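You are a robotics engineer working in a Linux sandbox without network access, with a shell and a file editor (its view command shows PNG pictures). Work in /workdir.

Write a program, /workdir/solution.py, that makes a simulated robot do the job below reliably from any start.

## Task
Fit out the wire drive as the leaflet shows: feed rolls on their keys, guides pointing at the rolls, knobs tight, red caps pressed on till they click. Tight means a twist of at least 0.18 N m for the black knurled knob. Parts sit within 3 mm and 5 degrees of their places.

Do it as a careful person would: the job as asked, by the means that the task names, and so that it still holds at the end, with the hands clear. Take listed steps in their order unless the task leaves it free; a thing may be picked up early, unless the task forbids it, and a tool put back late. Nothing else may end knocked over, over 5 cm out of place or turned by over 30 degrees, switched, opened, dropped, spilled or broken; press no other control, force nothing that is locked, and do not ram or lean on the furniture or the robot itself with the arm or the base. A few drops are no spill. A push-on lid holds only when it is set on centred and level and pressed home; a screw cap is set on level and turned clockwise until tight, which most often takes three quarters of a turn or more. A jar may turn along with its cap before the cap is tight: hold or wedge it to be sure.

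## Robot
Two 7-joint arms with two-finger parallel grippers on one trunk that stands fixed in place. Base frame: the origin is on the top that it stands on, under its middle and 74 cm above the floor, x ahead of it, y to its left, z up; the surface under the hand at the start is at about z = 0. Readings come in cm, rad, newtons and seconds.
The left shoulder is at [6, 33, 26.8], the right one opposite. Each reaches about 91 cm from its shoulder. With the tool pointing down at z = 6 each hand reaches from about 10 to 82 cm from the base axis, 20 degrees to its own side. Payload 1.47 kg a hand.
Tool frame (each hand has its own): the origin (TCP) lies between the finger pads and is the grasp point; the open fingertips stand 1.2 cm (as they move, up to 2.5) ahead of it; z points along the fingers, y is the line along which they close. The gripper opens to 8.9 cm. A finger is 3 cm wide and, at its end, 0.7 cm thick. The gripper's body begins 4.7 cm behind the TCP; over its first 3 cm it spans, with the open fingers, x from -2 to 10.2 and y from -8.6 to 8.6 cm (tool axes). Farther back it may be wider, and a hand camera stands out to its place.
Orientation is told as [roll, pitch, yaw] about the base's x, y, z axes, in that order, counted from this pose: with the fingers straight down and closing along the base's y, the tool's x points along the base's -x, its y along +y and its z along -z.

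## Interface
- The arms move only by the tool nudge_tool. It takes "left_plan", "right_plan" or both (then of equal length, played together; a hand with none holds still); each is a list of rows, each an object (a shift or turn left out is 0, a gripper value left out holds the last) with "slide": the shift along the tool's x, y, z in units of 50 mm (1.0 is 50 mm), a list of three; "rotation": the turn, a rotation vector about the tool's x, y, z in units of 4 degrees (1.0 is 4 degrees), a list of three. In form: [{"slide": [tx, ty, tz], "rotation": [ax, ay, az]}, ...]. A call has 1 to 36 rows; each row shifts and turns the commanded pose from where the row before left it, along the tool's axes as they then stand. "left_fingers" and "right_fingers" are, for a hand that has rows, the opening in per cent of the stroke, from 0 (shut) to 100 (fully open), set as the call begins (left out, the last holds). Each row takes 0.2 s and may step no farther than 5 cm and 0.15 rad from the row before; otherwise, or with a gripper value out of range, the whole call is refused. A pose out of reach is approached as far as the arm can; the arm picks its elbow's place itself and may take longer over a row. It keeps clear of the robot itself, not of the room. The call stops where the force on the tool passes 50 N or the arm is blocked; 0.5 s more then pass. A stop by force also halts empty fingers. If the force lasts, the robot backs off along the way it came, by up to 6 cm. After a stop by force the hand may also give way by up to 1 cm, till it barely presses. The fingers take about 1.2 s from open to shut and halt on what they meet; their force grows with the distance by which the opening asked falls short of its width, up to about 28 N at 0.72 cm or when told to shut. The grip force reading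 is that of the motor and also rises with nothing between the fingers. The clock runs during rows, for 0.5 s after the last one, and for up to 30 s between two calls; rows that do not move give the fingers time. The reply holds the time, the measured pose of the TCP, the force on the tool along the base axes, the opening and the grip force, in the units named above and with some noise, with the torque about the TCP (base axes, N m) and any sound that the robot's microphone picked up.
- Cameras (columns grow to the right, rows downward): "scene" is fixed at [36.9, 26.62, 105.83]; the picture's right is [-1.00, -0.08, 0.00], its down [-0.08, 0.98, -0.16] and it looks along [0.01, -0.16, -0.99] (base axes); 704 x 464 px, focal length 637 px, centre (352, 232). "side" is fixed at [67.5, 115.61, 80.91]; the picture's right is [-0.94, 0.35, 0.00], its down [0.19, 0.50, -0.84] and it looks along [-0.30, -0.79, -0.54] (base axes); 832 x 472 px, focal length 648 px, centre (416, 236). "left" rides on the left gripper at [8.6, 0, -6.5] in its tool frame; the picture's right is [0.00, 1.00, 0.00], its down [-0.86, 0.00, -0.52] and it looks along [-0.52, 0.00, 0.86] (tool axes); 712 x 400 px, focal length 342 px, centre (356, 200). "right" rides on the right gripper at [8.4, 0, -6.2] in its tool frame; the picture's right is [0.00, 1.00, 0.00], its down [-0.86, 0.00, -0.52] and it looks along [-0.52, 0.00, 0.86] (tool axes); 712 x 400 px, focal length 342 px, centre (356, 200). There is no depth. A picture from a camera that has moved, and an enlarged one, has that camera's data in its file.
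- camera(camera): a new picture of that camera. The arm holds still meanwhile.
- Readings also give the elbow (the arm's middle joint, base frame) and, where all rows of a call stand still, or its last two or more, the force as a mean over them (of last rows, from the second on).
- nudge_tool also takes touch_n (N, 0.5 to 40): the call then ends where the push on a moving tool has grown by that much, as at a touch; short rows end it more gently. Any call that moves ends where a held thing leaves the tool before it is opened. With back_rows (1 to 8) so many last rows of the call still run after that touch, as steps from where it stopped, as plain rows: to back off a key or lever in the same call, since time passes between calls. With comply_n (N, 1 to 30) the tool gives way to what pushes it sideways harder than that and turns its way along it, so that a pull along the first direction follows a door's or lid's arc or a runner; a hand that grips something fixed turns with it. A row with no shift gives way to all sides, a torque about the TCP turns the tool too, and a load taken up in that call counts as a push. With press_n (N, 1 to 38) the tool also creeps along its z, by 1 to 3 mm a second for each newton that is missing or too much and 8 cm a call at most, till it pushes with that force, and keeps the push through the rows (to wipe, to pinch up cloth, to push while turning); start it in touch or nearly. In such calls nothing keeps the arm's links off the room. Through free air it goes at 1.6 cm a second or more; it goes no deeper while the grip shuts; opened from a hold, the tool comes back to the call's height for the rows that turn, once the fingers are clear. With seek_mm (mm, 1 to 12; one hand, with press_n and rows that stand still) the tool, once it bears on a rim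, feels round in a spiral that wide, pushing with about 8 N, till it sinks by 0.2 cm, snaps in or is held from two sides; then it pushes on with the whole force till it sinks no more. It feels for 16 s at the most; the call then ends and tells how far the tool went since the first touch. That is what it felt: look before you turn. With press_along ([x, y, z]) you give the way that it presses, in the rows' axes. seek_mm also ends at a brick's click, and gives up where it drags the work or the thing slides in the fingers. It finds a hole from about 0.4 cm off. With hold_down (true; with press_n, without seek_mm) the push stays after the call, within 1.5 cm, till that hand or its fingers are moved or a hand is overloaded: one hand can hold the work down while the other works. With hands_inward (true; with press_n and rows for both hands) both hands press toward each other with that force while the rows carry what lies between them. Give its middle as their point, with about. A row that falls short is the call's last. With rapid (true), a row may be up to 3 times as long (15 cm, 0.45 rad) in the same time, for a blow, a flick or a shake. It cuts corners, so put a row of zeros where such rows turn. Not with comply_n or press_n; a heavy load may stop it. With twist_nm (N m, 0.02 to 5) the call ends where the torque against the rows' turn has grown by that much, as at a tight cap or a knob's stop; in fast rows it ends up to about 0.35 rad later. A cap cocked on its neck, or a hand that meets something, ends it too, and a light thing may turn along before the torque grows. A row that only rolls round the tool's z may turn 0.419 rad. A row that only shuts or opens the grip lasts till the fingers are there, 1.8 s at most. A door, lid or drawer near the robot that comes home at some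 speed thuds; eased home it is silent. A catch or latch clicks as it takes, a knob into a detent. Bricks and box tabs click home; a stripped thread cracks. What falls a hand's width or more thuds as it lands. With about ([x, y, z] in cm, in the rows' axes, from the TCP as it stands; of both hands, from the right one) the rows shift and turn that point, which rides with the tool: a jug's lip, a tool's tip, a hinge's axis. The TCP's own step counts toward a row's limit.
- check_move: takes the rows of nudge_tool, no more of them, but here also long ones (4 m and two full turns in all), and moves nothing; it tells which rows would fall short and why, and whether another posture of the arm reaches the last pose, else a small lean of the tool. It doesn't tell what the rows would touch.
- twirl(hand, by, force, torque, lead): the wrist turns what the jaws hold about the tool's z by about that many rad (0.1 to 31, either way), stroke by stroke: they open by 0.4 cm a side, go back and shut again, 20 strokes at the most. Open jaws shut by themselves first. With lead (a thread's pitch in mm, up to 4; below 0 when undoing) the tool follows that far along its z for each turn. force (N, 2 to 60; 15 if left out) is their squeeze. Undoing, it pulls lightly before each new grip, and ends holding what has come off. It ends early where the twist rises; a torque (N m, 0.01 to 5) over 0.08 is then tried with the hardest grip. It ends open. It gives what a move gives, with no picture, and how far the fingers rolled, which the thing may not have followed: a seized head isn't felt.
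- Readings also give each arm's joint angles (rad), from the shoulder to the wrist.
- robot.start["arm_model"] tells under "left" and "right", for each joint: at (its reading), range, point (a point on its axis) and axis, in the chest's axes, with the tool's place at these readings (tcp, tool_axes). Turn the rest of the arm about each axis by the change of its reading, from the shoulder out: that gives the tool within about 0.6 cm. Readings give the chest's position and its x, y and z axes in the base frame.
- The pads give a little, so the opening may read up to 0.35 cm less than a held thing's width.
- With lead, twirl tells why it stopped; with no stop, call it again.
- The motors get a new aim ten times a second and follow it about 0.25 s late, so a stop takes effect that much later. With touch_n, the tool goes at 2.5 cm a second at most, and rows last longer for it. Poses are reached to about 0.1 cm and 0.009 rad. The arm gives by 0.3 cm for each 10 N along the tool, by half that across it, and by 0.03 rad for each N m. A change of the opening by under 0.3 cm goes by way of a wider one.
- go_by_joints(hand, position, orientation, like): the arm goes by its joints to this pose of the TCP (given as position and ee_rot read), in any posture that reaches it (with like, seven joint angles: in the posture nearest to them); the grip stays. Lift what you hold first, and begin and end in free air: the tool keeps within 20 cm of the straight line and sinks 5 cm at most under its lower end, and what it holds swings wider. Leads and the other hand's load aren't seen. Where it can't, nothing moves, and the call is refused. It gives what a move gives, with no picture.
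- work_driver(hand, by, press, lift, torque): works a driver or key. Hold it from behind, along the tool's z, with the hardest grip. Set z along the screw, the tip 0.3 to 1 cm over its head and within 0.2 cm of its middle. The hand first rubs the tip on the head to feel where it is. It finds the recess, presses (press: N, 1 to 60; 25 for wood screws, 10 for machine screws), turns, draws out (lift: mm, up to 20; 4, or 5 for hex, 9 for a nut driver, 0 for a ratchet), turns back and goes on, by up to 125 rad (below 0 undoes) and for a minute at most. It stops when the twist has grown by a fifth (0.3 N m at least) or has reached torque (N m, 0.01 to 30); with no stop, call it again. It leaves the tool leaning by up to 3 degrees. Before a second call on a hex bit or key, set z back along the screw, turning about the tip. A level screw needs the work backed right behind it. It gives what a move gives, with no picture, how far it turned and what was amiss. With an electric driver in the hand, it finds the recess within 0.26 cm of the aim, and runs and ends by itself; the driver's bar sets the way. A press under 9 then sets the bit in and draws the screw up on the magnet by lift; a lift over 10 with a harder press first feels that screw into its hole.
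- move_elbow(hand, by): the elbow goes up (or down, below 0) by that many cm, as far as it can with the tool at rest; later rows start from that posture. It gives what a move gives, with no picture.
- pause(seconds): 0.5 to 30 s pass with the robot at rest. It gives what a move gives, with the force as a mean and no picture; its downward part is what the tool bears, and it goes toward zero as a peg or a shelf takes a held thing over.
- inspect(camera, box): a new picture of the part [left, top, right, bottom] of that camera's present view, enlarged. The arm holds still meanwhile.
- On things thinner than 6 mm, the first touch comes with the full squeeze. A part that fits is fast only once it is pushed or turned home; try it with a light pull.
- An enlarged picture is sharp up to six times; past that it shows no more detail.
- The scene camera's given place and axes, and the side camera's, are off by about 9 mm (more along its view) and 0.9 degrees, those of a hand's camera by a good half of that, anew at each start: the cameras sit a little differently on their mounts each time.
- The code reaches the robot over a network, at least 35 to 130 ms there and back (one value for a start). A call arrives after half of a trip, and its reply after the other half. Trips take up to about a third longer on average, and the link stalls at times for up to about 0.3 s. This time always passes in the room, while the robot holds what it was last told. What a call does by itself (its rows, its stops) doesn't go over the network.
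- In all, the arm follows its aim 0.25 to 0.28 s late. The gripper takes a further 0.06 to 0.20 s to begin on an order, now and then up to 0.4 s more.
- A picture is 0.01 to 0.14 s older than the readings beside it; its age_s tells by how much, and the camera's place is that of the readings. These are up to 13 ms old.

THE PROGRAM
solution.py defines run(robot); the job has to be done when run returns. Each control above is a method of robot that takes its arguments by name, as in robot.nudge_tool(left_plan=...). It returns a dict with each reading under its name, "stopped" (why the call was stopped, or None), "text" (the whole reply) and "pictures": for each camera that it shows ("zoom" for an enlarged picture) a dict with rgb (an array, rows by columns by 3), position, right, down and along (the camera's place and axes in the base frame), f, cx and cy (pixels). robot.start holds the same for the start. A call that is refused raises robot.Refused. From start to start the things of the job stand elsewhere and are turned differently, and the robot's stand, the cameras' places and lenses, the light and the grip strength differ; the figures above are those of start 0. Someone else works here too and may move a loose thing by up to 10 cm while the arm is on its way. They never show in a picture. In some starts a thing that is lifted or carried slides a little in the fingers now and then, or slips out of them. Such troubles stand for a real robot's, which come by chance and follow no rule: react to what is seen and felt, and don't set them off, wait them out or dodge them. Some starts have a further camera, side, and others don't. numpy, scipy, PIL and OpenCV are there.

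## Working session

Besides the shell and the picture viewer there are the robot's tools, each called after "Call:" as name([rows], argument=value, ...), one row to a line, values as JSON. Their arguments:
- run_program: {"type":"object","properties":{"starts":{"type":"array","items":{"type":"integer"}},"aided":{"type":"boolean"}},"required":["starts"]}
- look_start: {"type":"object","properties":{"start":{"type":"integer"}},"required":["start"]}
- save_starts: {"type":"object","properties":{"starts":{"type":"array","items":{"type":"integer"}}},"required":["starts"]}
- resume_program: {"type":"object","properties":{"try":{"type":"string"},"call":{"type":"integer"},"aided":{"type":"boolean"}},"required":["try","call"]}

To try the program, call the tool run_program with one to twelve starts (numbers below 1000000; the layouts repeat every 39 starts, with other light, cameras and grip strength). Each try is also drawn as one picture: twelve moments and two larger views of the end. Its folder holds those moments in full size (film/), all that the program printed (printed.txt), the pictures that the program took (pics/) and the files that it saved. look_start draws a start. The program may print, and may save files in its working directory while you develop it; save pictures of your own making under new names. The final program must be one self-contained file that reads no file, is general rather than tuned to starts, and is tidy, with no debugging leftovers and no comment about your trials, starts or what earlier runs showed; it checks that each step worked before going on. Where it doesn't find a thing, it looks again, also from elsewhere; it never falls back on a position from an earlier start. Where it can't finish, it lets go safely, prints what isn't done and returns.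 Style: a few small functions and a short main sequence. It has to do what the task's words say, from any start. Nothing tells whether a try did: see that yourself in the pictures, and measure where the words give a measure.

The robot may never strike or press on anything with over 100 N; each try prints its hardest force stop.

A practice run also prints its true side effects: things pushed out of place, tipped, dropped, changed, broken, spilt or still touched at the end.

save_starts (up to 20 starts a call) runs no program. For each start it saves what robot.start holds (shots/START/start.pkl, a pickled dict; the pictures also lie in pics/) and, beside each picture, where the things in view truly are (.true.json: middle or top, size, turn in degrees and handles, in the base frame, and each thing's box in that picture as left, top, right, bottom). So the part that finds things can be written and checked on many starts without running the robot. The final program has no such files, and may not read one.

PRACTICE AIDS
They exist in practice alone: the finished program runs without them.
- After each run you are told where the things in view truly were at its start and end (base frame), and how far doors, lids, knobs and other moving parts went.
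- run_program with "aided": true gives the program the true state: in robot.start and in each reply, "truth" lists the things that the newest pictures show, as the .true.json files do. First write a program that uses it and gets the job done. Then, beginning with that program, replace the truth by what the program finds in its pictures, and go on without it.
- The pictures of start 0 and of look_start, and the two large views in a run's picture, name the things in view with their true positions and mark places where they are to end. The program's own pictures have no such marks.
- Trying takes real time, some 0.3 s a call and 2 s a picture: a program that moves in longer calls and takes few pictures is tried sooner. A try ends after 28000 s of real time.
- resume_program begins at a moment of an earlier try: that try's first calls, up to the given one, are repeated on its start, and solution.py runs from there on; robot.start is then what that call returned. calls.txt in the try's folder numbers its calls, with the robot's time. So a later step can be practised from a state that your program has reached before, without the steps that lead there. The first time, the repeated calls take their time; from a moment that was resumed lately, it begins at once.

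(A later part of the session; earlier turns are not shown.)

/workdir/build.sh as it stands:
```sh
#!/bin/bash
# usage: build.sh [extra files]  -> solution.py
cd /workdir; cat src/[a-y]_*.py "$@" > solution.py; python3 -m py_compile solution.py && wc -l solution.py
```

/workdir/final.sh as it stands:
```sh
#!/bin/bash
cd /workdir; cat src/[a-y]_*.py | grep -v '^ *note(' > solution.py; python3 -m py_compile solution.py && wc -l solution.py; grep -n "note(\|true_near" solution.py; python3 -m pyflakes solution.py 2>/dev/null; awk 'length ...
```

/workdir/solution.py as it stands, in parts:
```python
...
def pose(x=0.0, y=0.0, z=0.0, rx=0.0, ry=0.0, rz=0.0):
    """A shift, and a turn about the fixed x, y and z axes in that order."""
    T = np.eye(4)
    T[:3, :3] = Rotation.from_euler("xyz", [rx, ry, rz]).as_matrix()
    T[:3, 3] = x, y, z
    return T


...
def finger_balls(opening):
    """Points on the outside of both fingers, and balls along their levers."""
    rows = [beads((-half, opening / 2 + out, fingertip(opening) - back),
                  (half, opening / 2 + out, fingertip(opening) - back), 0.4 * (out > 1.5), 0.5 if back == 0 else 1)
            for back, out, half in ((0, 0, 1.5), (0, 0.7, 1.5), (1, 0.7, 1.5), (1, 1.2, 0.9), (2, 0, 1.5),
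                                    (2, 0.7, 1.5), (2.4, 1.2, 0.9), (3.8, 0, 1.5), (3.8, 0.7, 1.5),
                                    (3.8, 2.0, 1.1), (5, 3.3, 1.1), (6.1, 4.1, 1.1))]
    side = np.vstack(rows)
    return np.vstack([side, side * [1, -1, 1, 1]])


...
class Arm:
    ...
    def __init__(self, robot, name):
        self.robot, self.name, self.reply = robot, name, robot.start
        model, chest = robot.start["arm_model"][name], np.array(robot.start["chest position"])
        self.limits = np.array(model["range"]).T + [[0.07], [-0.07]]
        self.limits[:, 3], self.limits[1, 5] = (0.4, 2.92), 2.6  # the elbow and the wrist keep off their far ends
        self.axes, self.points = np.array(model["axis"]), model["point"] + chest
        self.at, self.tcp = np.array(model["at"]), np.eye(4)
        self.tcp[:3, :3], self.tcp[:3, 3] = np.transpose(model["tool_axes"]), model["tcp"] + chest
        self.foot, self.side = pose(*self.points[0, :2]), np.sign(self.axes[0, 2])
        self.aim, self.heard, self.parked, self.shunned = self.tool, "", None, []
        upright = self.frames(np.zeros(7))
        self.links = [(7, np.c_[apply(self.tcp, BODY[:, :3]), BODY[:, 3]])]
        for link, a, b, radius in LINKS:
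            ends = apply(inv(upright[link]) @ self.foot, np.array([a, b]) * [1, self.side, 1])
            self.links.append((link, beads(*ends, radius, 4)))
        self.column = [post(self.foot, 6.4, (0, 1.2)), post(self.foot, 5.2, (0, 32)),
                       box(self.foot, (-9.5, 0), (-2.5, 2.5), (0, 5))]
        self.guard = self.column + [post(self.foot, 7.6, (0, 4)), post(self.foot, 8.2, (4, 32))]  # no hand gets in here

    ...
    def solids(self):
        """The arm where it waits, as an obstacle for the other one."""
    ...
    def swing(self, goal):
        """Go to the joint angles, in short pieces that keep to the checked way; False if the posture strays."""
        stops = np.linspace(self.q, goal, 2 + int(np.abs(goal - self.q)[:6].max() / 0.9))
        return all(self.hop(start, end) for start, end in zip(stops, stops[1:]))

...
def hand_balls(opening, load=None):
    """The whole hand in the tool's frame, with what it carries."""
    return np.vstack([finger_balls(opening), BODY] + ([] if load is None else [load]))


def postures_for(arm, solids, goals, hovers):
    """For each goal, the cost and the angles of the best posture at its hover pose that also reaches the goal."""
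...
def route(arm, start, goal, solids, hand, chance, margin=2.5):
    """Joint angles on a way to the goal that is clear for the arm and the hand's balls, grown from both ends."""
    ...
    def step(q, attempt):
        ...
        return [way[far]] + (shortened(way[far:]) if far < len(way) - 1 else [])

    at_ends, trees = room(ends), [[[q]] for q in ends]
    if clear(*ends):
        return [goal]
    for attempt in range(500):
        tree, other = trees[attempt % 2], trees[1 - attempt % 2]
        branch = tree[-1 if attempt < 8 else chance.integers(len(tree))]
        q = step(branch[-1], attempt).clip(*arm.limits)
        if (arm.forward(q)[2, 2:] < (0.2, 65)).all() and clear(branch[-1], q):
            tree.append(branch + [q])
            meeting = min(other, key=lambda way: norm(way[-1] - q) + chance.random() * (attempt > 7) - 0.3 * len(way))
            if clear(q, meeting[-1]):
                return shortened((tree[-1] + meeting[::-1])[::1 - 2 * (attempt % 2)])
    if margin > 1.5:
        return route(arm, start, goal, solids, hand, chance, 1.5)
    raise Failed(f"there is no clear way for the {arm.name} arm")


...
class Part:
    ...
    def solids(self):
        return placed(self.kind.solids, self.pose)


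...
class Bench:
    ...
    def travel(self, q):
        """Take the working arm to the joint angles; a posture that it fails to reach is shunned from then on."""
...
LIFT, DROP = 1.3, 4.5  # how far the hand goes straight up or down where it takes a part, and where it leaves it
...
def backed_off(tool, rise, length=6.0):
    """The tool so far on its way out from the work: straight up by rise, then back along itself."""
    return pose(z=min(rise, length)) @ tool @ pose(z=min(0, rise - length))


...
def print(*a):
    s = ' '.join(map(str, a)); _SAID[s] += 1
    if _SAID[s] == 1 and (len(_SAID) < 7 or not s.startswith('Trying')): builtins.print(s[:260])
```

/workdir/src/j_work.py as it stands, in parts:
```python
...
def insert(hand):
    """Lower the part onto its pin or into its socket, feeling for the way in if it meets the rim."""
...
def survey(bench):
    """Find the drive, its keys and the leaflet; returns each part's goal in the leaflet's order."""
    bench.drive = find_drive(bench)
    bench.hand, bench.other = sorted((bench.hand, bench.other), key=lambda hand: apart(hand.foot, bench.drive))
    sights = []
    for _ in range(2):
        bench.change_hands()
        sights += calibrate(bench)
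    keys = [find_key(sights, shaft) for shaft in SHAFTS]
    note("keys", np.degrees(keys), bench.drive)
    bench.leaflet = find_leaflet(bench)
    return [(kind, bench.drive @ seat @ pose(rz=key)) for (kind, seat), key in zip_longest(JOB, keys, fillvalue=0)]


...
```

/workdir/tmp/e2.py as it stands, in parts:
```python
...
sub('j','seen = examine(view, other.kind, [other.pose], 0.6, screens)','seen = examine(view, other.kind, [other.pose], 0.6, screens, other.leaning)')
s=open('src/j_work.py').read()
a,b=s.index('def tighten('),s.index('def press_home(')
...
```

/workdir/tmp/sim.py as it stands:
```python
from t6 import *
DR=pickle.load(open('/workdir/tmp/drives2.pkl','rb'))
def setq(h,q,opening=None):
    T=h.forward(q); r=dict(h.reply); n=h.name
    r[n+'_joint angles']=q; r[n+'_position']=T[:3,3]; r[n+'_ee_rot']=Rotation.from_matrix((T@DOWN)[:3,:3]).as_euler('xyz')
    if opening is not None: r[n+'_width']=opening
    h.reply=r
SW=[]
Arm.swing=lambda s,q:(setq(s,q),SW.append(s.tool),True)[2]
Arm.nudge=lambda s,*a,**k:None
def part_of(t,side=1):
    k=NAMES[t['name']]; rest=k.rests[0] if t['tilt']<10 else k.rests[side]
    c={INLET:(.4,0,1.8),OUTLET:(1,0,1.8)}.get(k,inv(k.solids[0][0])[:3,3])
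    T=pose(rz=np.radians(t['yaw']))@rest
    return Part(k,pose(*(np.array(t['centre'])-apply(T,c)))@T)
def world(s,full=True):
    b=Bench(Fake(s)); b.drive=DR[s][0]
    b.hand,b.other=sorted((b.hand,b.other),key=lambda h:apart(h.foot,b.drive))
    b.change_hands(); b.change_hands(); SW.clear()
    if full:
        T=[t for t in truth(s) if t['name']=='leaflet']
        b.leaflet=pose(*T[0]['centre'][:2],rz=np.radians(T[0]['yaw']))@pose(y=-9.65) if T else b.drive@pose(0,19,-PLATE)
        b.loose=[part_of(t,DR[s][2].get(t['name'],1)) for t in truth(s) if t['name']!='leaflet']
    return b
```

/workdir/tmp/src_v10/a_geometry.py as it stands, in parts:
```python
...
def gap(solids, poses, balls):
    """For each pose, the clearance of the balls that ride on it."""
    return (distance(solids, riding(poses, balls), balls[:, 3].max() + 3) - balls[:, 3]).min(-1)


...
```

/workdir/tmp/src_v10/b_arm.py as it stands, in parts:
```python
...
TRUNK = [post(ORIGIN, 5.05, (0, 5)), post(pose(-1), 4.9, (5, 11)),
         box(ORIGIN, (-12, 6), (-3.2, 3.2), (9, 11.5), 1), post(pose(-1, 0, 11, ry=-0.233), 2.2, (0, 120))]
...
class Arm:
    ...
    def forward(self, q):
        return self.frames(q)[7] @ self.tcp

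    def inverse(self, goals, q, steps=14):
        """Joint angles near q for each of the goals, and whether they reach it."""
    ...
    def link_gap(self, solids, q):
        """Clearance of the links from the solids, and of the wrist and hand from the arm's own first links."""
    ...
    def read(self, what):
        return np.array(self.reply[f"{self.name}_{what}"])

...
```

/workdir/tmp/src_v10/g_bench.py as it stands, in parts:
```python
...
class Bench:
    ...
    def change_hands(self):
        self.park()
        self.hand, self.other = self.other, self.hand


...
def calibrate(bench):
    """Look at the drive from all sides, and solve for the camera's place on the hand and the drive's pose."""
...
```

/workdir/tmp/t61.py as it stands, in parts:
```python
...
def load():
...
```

```bash
cd /workdir; sed -n '/^class Hand/,/^def calibrate/p' src/g_bench.py | sed -n '1,125p'
```

```text
class Hand(Arm):
    """An arm with its camera, and what it holds."""

    def __init__(self, robot, name):
        super().__init__(robot, name)
        self.camera, self.hold, self.table = Camera(robot, name), None, None
        self.mount = inv(self.tool) @ self.camera.first.T

    @property
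    def holding(self):
        return self.hold is not None and self.opening > self.hold.width - 0.5

    def look(self, point=None, half=3.0):
        return self.camera.look(self.tool @ self.mount, point, half, placed(finger_solids(self.opening), self.tool))

    def viewpoints(self, point, away, yaws, pitches):
        """Tool poses from which the camera looks at the point."""
        back = pose(*-apply(self.mount, (0, 0, away)))
        return np.array([pose(*point, 0, pitch, yaw) @ DOWN @ back for yaw, pitch in product(yaws, pitches)])


class Bench:
    """What is known of the table and the things on it; one hand works there and the other stands aside."""

    def __init__(self, robot):
        self.scene, self.hand, self.other = Camera(robot, "scene"), Hand(robot, "left"), Hand(robot, "right")
        self.drive, self.leaflet, self.loose, self.fitted, self.doubtful = None, None, [], [], []
        self.chance = np.random.default_rng(0)

    def fixtures(self):
        """What stands fixed on the table, and the wall behind it. An unseen leaflet may stand anywhere in its row."""
        D = self.drive
        slope, width = (D @ pose(0, 9, -PLATE), 40) if self.leaflet is None else (self.leaflet, 21.5)
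        return TRUNK + [box(D, (-10.8, 10.8), (-5, 5), (-1, 0)), box(D, (-9.6, 9.6), (-4.2, 4.2), (-PLATE, 0)),
                        box(D, (-11, 11), (-6, 6), (-PLATE, -7.1)), post(D @ pose(z=-3.9, rx=-pi / 2), 2.9, (4, 14)),
                        box(D @ RACK, (-5.2, 5.2), (-2.4, 2.4), (0, 1.3)),
                        box(slope @ LEAN, (-width, width), (-0.3, 15), (0, 31.5)),
                        box(D, (-200, 200), (42, 99), (-20, 200))]

    def screens(self):
        """What may hide a loose part from the working hand's camera."""
        fitted = [solid for part in self.fitted for solid in part.solids()]
        return self.fixtures() + pins(self.drive) + fitted + self.hand.column + self.other.column

    def solids(self, but=None):
        """Everything that the working hand has to keep clear of, the table first."""
        parts = [solid for part in self.loose + self.fitted if part is not but for solid in part.solids()]
        return [TABLE_TOP] + self.fixtures() + pins(self.drive) + parts + self.other.solids()

    def missing(self):
        found = Counter(part.kind for part in self.loose + self.fitted if part.quality)
        return list(Counter(kind for kind, _ in JOB) - found)

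    def swapped(self):
        """The bench as it would be with the other hand at work."""
        bench = copy(self)
        bench.hand, bench.other = self.other, self.hand
        return bench

    def travel(self, q):
        """Take the working arm to the joint angles; a posture that it fails to reach is shunned from then on."""
        hand = self.hand
        balls = hand_balls(hand.opening, hand.hold and hand.hold.balls())
        hand.shunned.append(q)
        for _ in range(5):
            if all(hand.swing(via) for via in route(hand, hand.q, q, self.solids(), balls, self.chance)):
                hand.shunned.pop()
                return
        raise Failed(f"the {hand.name} arm does not take the posture that is needed")

    def visit(self, goals, costs=0.0):
        """Take the empty hand to the handiest of the goals; False if it can reach none."""
        hand, solids = self.hand, self.solids()
        cost, q = postures_for(hand, solids, goals, goals)
        cost = np.where(gap(solids + hand.guard, goals, hand_balls(hand.opening)) > 1.5, cost + costs, np.inf)
        for i in np.argsort(cost)[:min(3, np.isfinite(cost).sum())]:
            try:
                self.travel(q[i])
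            except Failed as failure:
                note("Trying another way:", failure)
                continue
            hand.rest()
            return True
        return False

    def park(self):
        """Fold the working arm up over its foot, side on to the drive if there is room for that."""
        hand, solids = self.hand, self.solids()
        if hand.parked is None:
            q = np.array([[turn, *FOLDED, hand.q[6]] for turn in span(2.8, 0.1)])
            tools = hand.forward(q)
            room = np.minimum(hand.link_gap(solids, q), gap(solids, tools, hand_balls(hand.opening)))
            facing = unit(tools[:, :2, 3] - hand.foot[:2, 3]) @ unit(self.drive[:2, 3] - hand.foot[:2, 3])
            hand.parked = q[np.argmin(np.abs(facing) + 0.2 * np.abs(q[:, 0] - hand.q[0]) - np.minimum(room, 2.5))]
        self.travel(hand.parked)

    def change_hands(self):
        self.park()
        self.hand, self.other = self.other, self.hand


# ---------------------------------------------------------------- finding the drive

def drive_guesses(view):
    """Poses at which the picture looks most like the plate, with its dark sockets and collars."""
    x, y = np.meshgrid(span(10, 0.25), span(4.25, 0.25))
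    collars = np.hypot(np.abs(x) - 3.4, np.abs(y) - 1.9)
    sockets = (np.abs((x + 3.9) % 7.8 - 3.9) < 0.75) & (np.abs(y) < 0.56)
    pattern = cv2.GaussianBlur(np.float32(1 - sockets - (collars < 1.1) + 0.7 * (collars < 0.55)), (0, 0), 0.8)
    level = np.stack([*np.meshgrid(span(50, 0.25), span(50, 0.25)), np.zeros((401, 401))], -1)
    middle, guesses = view.onto(view.centre, PLATE), []
    for yaw in circle(45) / 2:
        T = pose(*middle, rz=yaw)
        top = cv2.GaussianBlur(view.at(view.project(apply(T, level))).mean(2), (0, 0), 0.6)
        _, score, _, (column, row) = cv2.minMaxLoc(cv2.matchTemplate(top, pattern, cv2.TM_CCOEFF_NORMED))
        guesses.append((score, T @ pose(column * 0.25 - 40, row * 0.25 - 45.75)))
    guesses = [T for _, T in sorted(guesses, key=lambda guess: -guess[0])]
    return [T for i, T in enumerate(guesses) if all(apart(T, earlier) > 5 for earlier in guesses[:i])][:3]


def fit_drive(view, guess, doubt, spread):
    turns = [guess @ pose(rz=turn) for turn in span(0.08, 0.04)]
    shifts = grid(span(doubt, 0.25), span(doubt, 0.25), span(spread[2], 0.8))
    T = match(view.patch(guess[:3, 3], 12 + doubt, 5), DRIVE, turns, shifts, pins(guess))[0]
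    return refine(view, DRIVE, T, spread, pins(T), reaches=(0.4, 0.3, 0.2, 0.1, 0.07, 0.05))
```

```bash
cd /workdir; python3 - <<'E'
import sys; sys.path.insert(0,'tmp'); from sub import sub
if 'sights += calibrate' not in open('src/j_work.py').read():
    sub('j','''    for _ in range(2):
        bench.change_hands()
        sights = calibrate(bench)
''','''    sights = []
    for _ in range(2):
        bench.change_hands()
        sights += calibrate(bench)
''')
E
grep -n "sights" src/j_work.py; ./build.sh tmp/dev.py
```

```text
341:    sights = []
344:        sights += calibrate(bench)
345:    keys = [find_key(sights, shaft) for shaft in SHAFTS]
1913 solution.py
```

Call:
run_program(starts=[1067,1069], aided=true)

```text
start 1067: the program ran to its end; ended at 1034 s after 434 calls; force stops 0; side effects: none; picture: runs/045_start1067/film.png
truly, at the start (base frame, cm): silver feed roll middle [20.0, -16.8, 0.6], turned -99.0 degrees; black pressure roll middle [15.7, 0.3, 0.6], turned -161.0 degrees; silver feed roll middle [9.7, -11.0, 0.6], turned 123.0 degrees; black pressure roll middle [4.6, 15.0, 0.6], turned 77.0 degrees; yellow bridge middle [28.9, 9.3, 0.5], turned 103.0 degrees; green inlet guide middle [40.5, -3.9, 1.8], turned -43.0 degrees; white double guide middle [45.4, -10.3, 1.8], turned 134.0 degrees; brass outlet guide middle [52.9, -26.9, 1.8], turned 3.0 degrees; black knurled knob middle [21.6, -32.2, 1.3], turned -137.0 degrees; red axle cap middle [26.5, -23.8, 0.8], turned -170.0 degrees; black knurled knob middle [28.8, -36.5, 1.3], turned 122.0 degrees; red axle cap middle [46.0, -25.7, 0.8], turned -123.0 degrees; leaflet middle [53.2, 7.1, 13.3], turned -48.0 degrees
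truly, at the end (base frame, cm): silver feed roll middle [26.9, -13.3, 8.7], turned -75.0 degrees; black pressure roll middle [29.6, -10.6, 8.7], turned 107.0 degrees; silver feed roll middle [22.0, -8.5, 8.7], turned -136.0 degrees; black pressure roll middle [24.7, -5.8, 8.7], turned -28.0 degrees; yellow bridge middle [27.2, -8.2, 9.8], turned -45.0 degrees; green inlet guide middle [20.6, -4.3, 8.6], turned -45.0 degrees; white double guide middle [25.8, -9.6, 8.6], turned 135.0 degrees; brass outlet guide middle [30.6, -14.4, 8.6], turned 135.0 degrees; black knurled knob middle [22.1, -8.5, 10.6], turned -21.0 degrees; red axle cap middle [29.6, -10.6, 11.1], turned -77.0 degrees; black knurled knob middle [26.9, -13.3, 10.6], turned 52.0 degrees; red axle cap middle [24.7, -5.8, 11.1], turned -2.0 degrees
Trying again: there is no clear way for the left arm.
The drive is fitted out.
cpu 137 pictures 87 calls 431

start 1069: the program ran to its end; ended at 1091 s after 519 calls; force stops 0; side effects: none; picture: runs/045_start1069/film.png
truly, at the start (base frame, cm): silver feed roll middle [17.4, -8.7, 0.6], turned -128.0 degrees; black pressure roll middle [20.0, -15.6, 0.6], turned -38.0 degrees; silver feed roll middle [7.7, -4.1, 0.6], turned 12.0 degrees; black pressure roll middle [23.2, -4.0, 0.6], turned -34.0 degrees; yellow bridge middle [23.5, -31.0, 0.5], turned -26.0 degrees; green inlet guide middle [48.2, -17.4, 1.8], turned 94.0 degrees; white double guide middle [51.3, -38.4, 1.8], turned 23.0 degrees; brass outlet guide middle [64.7, -40.0, 1.8], turned 20.0 degrees; black knurled knob middle [35.1, -43.1, 1.3], turned -56.0 degrees; red axle cap middle [51.1, -26.4, 0.8], turned -69.0 degrees; black knurled knob middle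 [43.3, -51.0, 1.3], turned -69.0 degrees; red axle cap middle [59.6, -30.2, 0.8], turned -22.0 degrees; leaflet middle [52.7, -1.8, 13.3], turned -44.0 degrees
truly, at the end (base frame, cm): silver feed roll middle [29.2, -22.6, 8.7], turned -137.0 degrees; black pressure roll middle [36.6, -24.8, 8.7], turned 23.0 degrees; silver feed roll middle [33.9, -27.5, 8.7], turned -74.0 degrees; black pressure roll middle [31.8, -19.9, 8.7], turned -120.0 degrees; yellow bridge middle [34.2, -22.4, 9.8], turned 135.0 degrees; green inlet guide middle [27.6, -18.4, 8.6], turned -45.0 degrees; white double guide middle [32.9, -23.7, 8.6], turned 135.0 degrees; brass outlet guide middle [37.7, -28.5, 8.6], turned 135.0 degrees; black knurled knob middle [33.9, -27.4, 10.6], turned -77.0 degrees; red axle cap middle [36.6, -24.8, 11.1], turned -68.0 degrees; black knurled knob middle [29.1, -22.6, 10.6], turned -58.0 degrees; red axle cap middle [31.8, -19.9, 11.1], turned -69.0 degrees
Trying again: the fingers did not get the bridge.
The drive is fitted out.
cpu 90 pictures 103 calls 513
```

```bash
cd /workdir/runs; sed -n '/===== 9 bridge/,/===== 10/p' 045_start1069/trace.txt | grep -v "go_by\|camer\|inspe" | grep "# plan\|measured\|FAILED\|touch_n': 4\|fingers': 0\|drag" | cut -c1-260 | head -40; echo; grep -n "=====\|FAILED\|# plan" 045_start1067/trace.txt | cut -c1-170 | sed -n 1,32p
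```

```text
    # plan left 5.881 [ 25.96  -32.287   2.76  180.      0.    153.935] [ 0.    1.9   1.48  0.    0.   -0.  ]
    # measured 0.927 [ 23.52  -31.051   0.      0.      0.    153.952] was [ 23.49  -31.079   0.      0.      0.    153.935] ['true', [23.5, -31.0, 0.5], -26.0, 0]
327 nudge {'touch_n': 4} 795.1 [25.96, -32.31, 3.74] [0.0, 0.0, -0.456] [0.0, -0.4, 1.2] 2.39 stopped in row 3 (left hand): the force on the tool changed by as much as was asked; the commanded pose now lies on the row's line, as far along as th 
    # FAILED the fingers did not get the bridge
    # plan left 6.504 [ 25.974 -32.265   2.76  180.      0.    -26.025] [  0.     1.9    1.48   0.     0.   180.  ]
    # measured 0.927 [ 23.529 -31.06    0.      0.      0.    153.828] was [ 23.503 -31.059   0.      0.      0.    153.975] ['true', [23.5, -31.0, 0.5], -26.0, 0]
346 nudge {'touch_n': 4} 821.1 [25.94, -32.32, 3.75] [0.0, 0.0, 2.69] [-0.6, -0.7, 0.6] 2.42 stopped in row 4 (left hand): the force on the tool changed by as much as was asked; the commanded pose now lies on the row's line, as far along as th 
    # FAILED the fingers did not get the bridge
    # plan left 9.653 [ 25.983 -32.264   2.76  180.      0.    153.988] [ 0.    1.9   1.48  0.    0.   -0.  ]
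    # measured 0.940 [ 23.5   -31.057   0.      0.      0.    153.885] was [ 23.512 -31.058   0.      0.      0.    153.988] ['true', [23.5, -31.0, 0.5], -26.0, 0]
362 nudge {'touch_n': 4} 851.1 [25.72, -32.27, 2.9] [0.012, 0.002, -0.454] [0.1, 0.7, 0.5] 2.37 stopped in row 6 (left hand): the force on the tool changed by as much as was asked; the commanded pose now lies on the row's line, as far along as th 
    # FAILED the fingers did not get the bridge
    # plan left 10.576 [ 25.963 -32.24    2.76  180.      0.    -26.091] [  0.     1.9    1.48   0.     0.   180.  ]
    # measured 0.940 [ 23.527 -31.029   0.      0.      0.    153.732] was [ 23.493 -31.031   0.      0.      0.    153.909] ['true', [23.5, -31.0, 0.5], -26.0, 0]
379 nudge {'touch_n': 4} 876.4 [25.86, -32.34, 3.63] [-0.002, 0.0, 2.684] [-2.5, -1.4, 0.3] 2.39 stopped in row 4 (left hand): the force on the tool changed by as much as was asked; the commanded pose now lies on the row's line, as far along as th 
    # FAILED the fingers did not get the bridge
    # plan left 13.651 [ 25.958 -32.269   2.76  180.      0.    153.865] [ 0.    1.9   1.48  0.    0.   -0.  ]
    # measured 0.940 [ 23.493 -31.054   0.      0.      0.    153.932] was [ 23.49  -31.058   0.      0.      0.    153.865] ['true', [23.5, -31.0, 0.5], -26.0, 0]
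397 nudge {'touch_n': 4} 909.6 [25.79, -32.35, 3.45] [0.0, -0.003, -0.457] [-2.1, 0.4, 1.0] 2.34 stopped in row 5 (left hand): the force on the tool changed by as much as was asked; the commanded pose now lies on the row's line, as far along as th 
    # FAILED the fingers did not get the bridge
    # plan left 14.466 [ 25.971 -32.271   2.76  180.      0.    -26.126] [  0.     1.9    1.48   0.     0.   180.  ]
    # measured 0.914 [ 23.579 -31.085  -0.      0.      0.    153.841] was [ 23.502 -31.06    0.      0.      0.    153.874] ['true', [23.5, -31.0, 0.5], -26.0, 0]
414 nudge {'touch_n': 4} 934.0 [26.05, -32.31, 3.78] [0.0, 0.0, 2.684] [-0.7, 0.2, 0.2] 2.44 stopped in row 3 (left hand): the force on the tool changed by as much as was asked; the commanded pose now lies on the row's line, as far along as th 
    # FAILED the fingers did not get the bridge
    # plan right 10.402 [ 20.048 -29.352   2.76  180.      0.    -26.087] [   0.      1.9     1.48    0.      0.   -180.  ]
    # measured 0.949 [ 23.517 -31.043   0.      0.      0.    -26.276] was [ 23.506 -31.045   0.      0.      0.    -26.087] ['true', [23.5, -31.0, 0.5], -26.0, 0]
440 nudge {'touch_n': 4} 978.0 [20.11, -29.29, 2.75] [-0.004, -0.002, 2.688] [-0.3, 0.2, -0.2] 2.37  
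441 nudge {'right_fingers': 0.0} 979.1 [20.11, -29.29, 2.75] [-0.003, -0.002, 2.679] [0.0, 0.3, 0.5] 1.8  

95:    # ===== 0 feed roll
96:    # plan right 6.606 [  9.899 -11.468   2.946 180.    -14.324 -60.   ] [ -3.4   -1.9    0.28   0.     0.   -91.  ]
106:    # plan left 1.655 [  9.692 -10.982   2.736 180.      0.    -86.   ] [ -3.4   -1.9    0.28   0.     0.   -91.  ]
144:    # ===== 1 feed roll
145:    # plan left 2.513 [  20.039  -16.75     2.736 -180.       0.    -120.   ] [  3.4   -1.9    0.28   0.     0.   -30.  ]
158:    # plan right 10.880 [ 20.395 -16.299   2.946 180.    -14.324  52.   ] [  3.4   -1.9    0.28   0.     0.   -30.  ]
159:    # FAILED there is no clear way for the left arm
160:    # plan right 10.880 [ 20.395 -16.299   2.946 180.    -14.324  52.   ] [  3.4   -1.9    0.28   0.     0.   -30.  ]
207:    # ===== 2 pressure roll
208:    # plan right 1.468 [  4.586  14.991   2.736 180.      0.    165.   ] [ -3.4    1.9    0.28   0.     0.   -60.  ]
237:    # ===== 3 pressure roll
238:    # plan right 1.436 [ 15.694   0.308   2.736 180.      0.    135.   ] [  3.4    1.9    0.28   0.     0.   -45.  ]
265:    # ===== 4 green guide
266:    # plan right 1.982 [ 40.214  -3.574   5.156 180.      0.    136.401] [-7.8  0.  -1.   0.   0.  -0. ]
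293:    # ===== 5 white guide
294:    # plan right 3.703 [ 45.361 -10.281   5.156 180.      0.    131.982] [ 0. -0. -1.  0.  0. -0.]
322:    # ===== 6 brass guide
323:    # plan right 2.072 [ 51.899 -26.929   5.156 180.      0.      2.714] [  7.8  -0.   -1.    0.    0.  180. ]
352:    # ===== 7 knob
353:    # plan right 3.799 [ 21.585 -32.092   3.895 180.      0.     -0.   ] [  -3.4    -1.9     1.48    0.      0.   -180.  ]
395:    # ===== 8 knob
396:    # plan right 7.221 [ 29.309 -36.641   3.832 180.     14.324 -15.   ] [ 32.     -8.     -7.8     0.      0.    -28.369]
420:    # plan right 0.990 [ 42.859 -37.798   3.895 180.      0.    -73.205] [ 3.4  -1.9   1.48  0.    0.   -0.  ]
456:    # ===== 9 bridge
457:    # plan right 3.608 [  29.54     6.655    2.76  -180.       0.     103.121] [ -0.     1.9    1.48   0.     0.   180.  ]
482:    # ===== 10 cap
483:    # plan right 1.909 [  46.012  -25.661    2.86   180.       0.    -105.   ] [ -3.4    1.9    2.48   0.     0.   165.  ]
516:    # ===== 11 cap
517:    # plan right 5.611 [  26.372  -23.834    2.944 -180.     -14.324 -135.   ] [  3.4    1.9    2.48   0.     0.   135.  ]
```

```bash
cd /workdir; cp tmp/final_v10.py solution.py; python3 - <<'E'
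import sys; sys.path.insert(0,'tmp'); from sub import sub
sub('b','(5, 3.3, 1.1), (6.1, 4.1, 1.1))]','(5, 3.3, 1.1), (6.1, 4.1, 1.1), (6.9, 4.5, 1.1))]')
sub('b','self.aim, self.heard, self.parked, self.shunned = self.tool, "", None, []','self.aim, self.heard, self.parked, self.shunned, self.trail = self.tool, "", None, [], []')
sub('c','''        q = step(branch[-1], attempt).clip(*arm.limits)
''','''        q = step(branch[-1], attempt).clip(*arm.limits)
        if 0 <= attempt // 2 - 4 < len(arm.trail):  # back through the postures by which the arm came
            q = arm.trail[attempt // 2 - 4]
            branch = min(tree, key=lambda way: norm(way[-1] - q))
''')
sub('g','''            if all(hand.swing(via) for via in route(hand, hand.q, q, self.solids(), balls, self.chance)):
''','''            way = route(hand, hand.q, q, self.solids(), balls, self.chance)
            hand.trail = (way[-2::-1] + [hand.q] + hand.trail)[:12]
            if all(hand.swing(via) for via in way):
''')
E
head -c 600 tmp/t6.py; cd tmp; export OMP_NUM_THREADS=1; cat > t64.py <<'E'
from sim import *
print([1][-2::-1],[1,2,3][-2::-1])
res=Counter()
for seed in range(10):
    b=world(14); b.chance=np.random.default_rng(seed)
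    if b.hand.name!='left': b.change_hands()
    h=b.hand; setq(h,h.q,4.2)
    T=pose(20.039,-16.75,2.736,pi,0,np.radians(-120))[None]
    c,q=postures_for(h,b.solids(),T,backed_off(T,LIFT))
    try: b.travel(q[0])
    except Failed: res['in failed']+=1; continue
    trail=h.trail
    for name,t in (('without',[]),('with',trail)):
        h.trail=t; t0=time.time()
        try: route(h,h.q,h.parked,b.solids(),hand_balls(4.2),b.chance); res[name+' ok']+=1
        except Failed: res[name+' failed']+=1
        res[name+' s']+=round(time.time()-t0,1)
print(c,q.round(2),res)
E
time timeout 500 python3 t64.py
```

```text
from lib import *
NAMES={'silver feed roll':FEED_ROLL,'black pressure roll':PRESSURE_ROLL,'green inlet guide':INLET,'white double guide':MIDDLE,'brass outlet guide':OUTLET,'black knurled knob':KNOB,'yellow bridge':BRIDGE,'red axle cap':CAP}
BY={k.name:k for k in KINDS}
def truth(s):
    d={}
    for f in glob.glob(f'/workdir/shots/{s%39}/pics/*.true.json'):
        for t in json.load(open(f))['things']: d[tuple(t['centre'])]=t
    return list(d.values())
def centre(p): return apply(p.pose,{INLET:(.4,0,1.8),OUTLET:(1,0,1.8)}.get(p.kind,inv(p.kind.solids[0][0])[:3,3]))
def setup(s,l):
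    """ben[] [2, 1]
[0.411] [[ 1.3   0.34 -0.    2.03  0.    0.77 -0.8 ]] Counter({'without s': 52.900000000000006, 'with s': 21.499999999999996, 'in failed': 5, 'with ok': 5, 'without failed': 4, 'without ok': 1})
real	2m46.866s
user	2m43.672s
sys	0m0.188s
```

```bash
cd /workdir/tmp; export OMP_NUM_THREADS=1; cat > t65.py <<'E'
from sim import *
np.set_printoptions(precision=2,suppress=True,linewidth=170)
b=world(14)
if b.hand.name!='left': b.change_hands()
h=b.hand; setq(h,h.q,4.2); S=b.solids(); balls=hand_balls(4.2)
T=pose(20.039,-16.75,2.736,pi,0,np.radians(-120))[None]
c,q=postures_for(h,S,T,backed_off(T,LIFT)); q=q[0]
print('parked',h.parked,h.forward(h.parked)[:3,3],'other',b.other.parked,b.other.forward(b.other.parked)[:3,3])
for dz in (0,2,5,10,17,24):
    u=h.inverse((pose(z=dz)@h.forward(q))[None],q)[0]
    print(dz,u[0],'links',h.link_gap(S,u),'trunk',h.link_gap(TRUNK,u),'other',h.link_gap(b.other.solids(),u),'hand',gap(S+h.guard,h.forward(u),balls),gap(b.other.solids(),h.forward(u),balls))
E
python3 t65.py
```

```text
parked [-0.4  -0.6   0.    1.3   0.    2.5  -2.45] [15.28 36.91 60.05] other [-0.7  -0.6   0.    1.3   0.    2.5   2.63] [ 13.72 -39.5   60.04]
0 [ 1.3   0.34 -0.    2.03  0.    0.77 -0.8 ] links [2.7] trunk [2.7] other [2.7] hand [1.12] [1.12]
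2 [ 1.3   0.3  -0.    2.02  0.    0.82 -0.8 ] links [2.7] trunk [2.7] other [2.7] hand [-0.34] [-0.34]
5 [ 1.3   0.26 -0.    1.99  0.    0.89 -0.8 ] links [2.7] trunk [2.7] other [2.7] hand [-3.34] [-3.34]
10 [ 1.3   0.19 -0.    1.92  0.    1.03 -0.8 ] links [2.7] trunk [2.7] other [2.7] hand [-3.84] [-3.84]
17 [ 1.3   0.14 -0.    1.79  0.    1.22 -0.8 ] links [2.7] trunk [2.7] other [2.7] hand [-2.86] [-2.86]
24 [ 1.3   0.13  0.    1.6   0.    1.41 -0.8 ] links [2.7] trunk [2.7] other [2.7] hand [-0.77] [-0.77]
```

```bash
cd /workdir/tmp; export OMP_NUM_THREADS=1; python3 t11.py > t11_v11.txt 2>&1; wc -l t11_v11.txt; grep "STUCK\|there is\|Error\|^16 \|^17 \|drag" t11_v11.txt
```

```text
38 t11_v11.txt
2 44s 7t30 5w^60 3 5t14 [drag]23>15t60/30>3 5 2 2 1 4 3 2
9 34s F1 F1^60 F2 2 [drag]16>F11t60/30 F3 F2 F1 F1 F5 F2 3
14 69s F2[there is no clear way]F2[there is no clear way]F2^36 F1 F1 4t14 2 3 2 4w 7t14>1 3 2 F2^54
16 6s 3 6t30 2 6t30 3 4 2 2 1 10w^33 3 2
17 19s 6w^61 F6t30^36 F1 F1 F4t14 4 2 2 1 7w 3 2
18 34s 2 6w 2 [drag]2 2 4 3 4w 5w^33 11t60 2 5
21 48s 2 3 2 2 2 4 3 4w [drag]4w^33 4 5t14 9w^33
25 67s 2 7wW 3 3 5 4 5W 4w [drag]7wW 10t30 7t30 14
28 24s 4 3 2 2 [drag]16>10t60/30 4 3 4w 4w 4 3 3
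31 42s F1 F8t60^60 F2 [drag]F1 F2 F3 F1 F0 4w 3 2 F2
```

```bash
cd /workdir/tmp; export OMP_NUM_THREADS=1; python3 -c "
import pickle
DR=pickle.load(open('drives2.pkl','rb')); print(len(DR), set(range(39))-set(DR), set(DR)-{int(l.split()[0]) for l in open('t11_v11.txt')})"; cd ..; ./final.sh; cp solution.py tmp/final_v11.py; rm -rf tmp/src_v11; cp -r src tmp/src_v11; python3 -c "print([(s,s%39) for s in (1105,1106,1108,1109,1071,1078)])"
```

```text
38 {35} set()
1839 solution.py
[(1105, 13), (1106, 14), (1108, 16), (1109, 17), (1071, 18), (1078, 25)]
```

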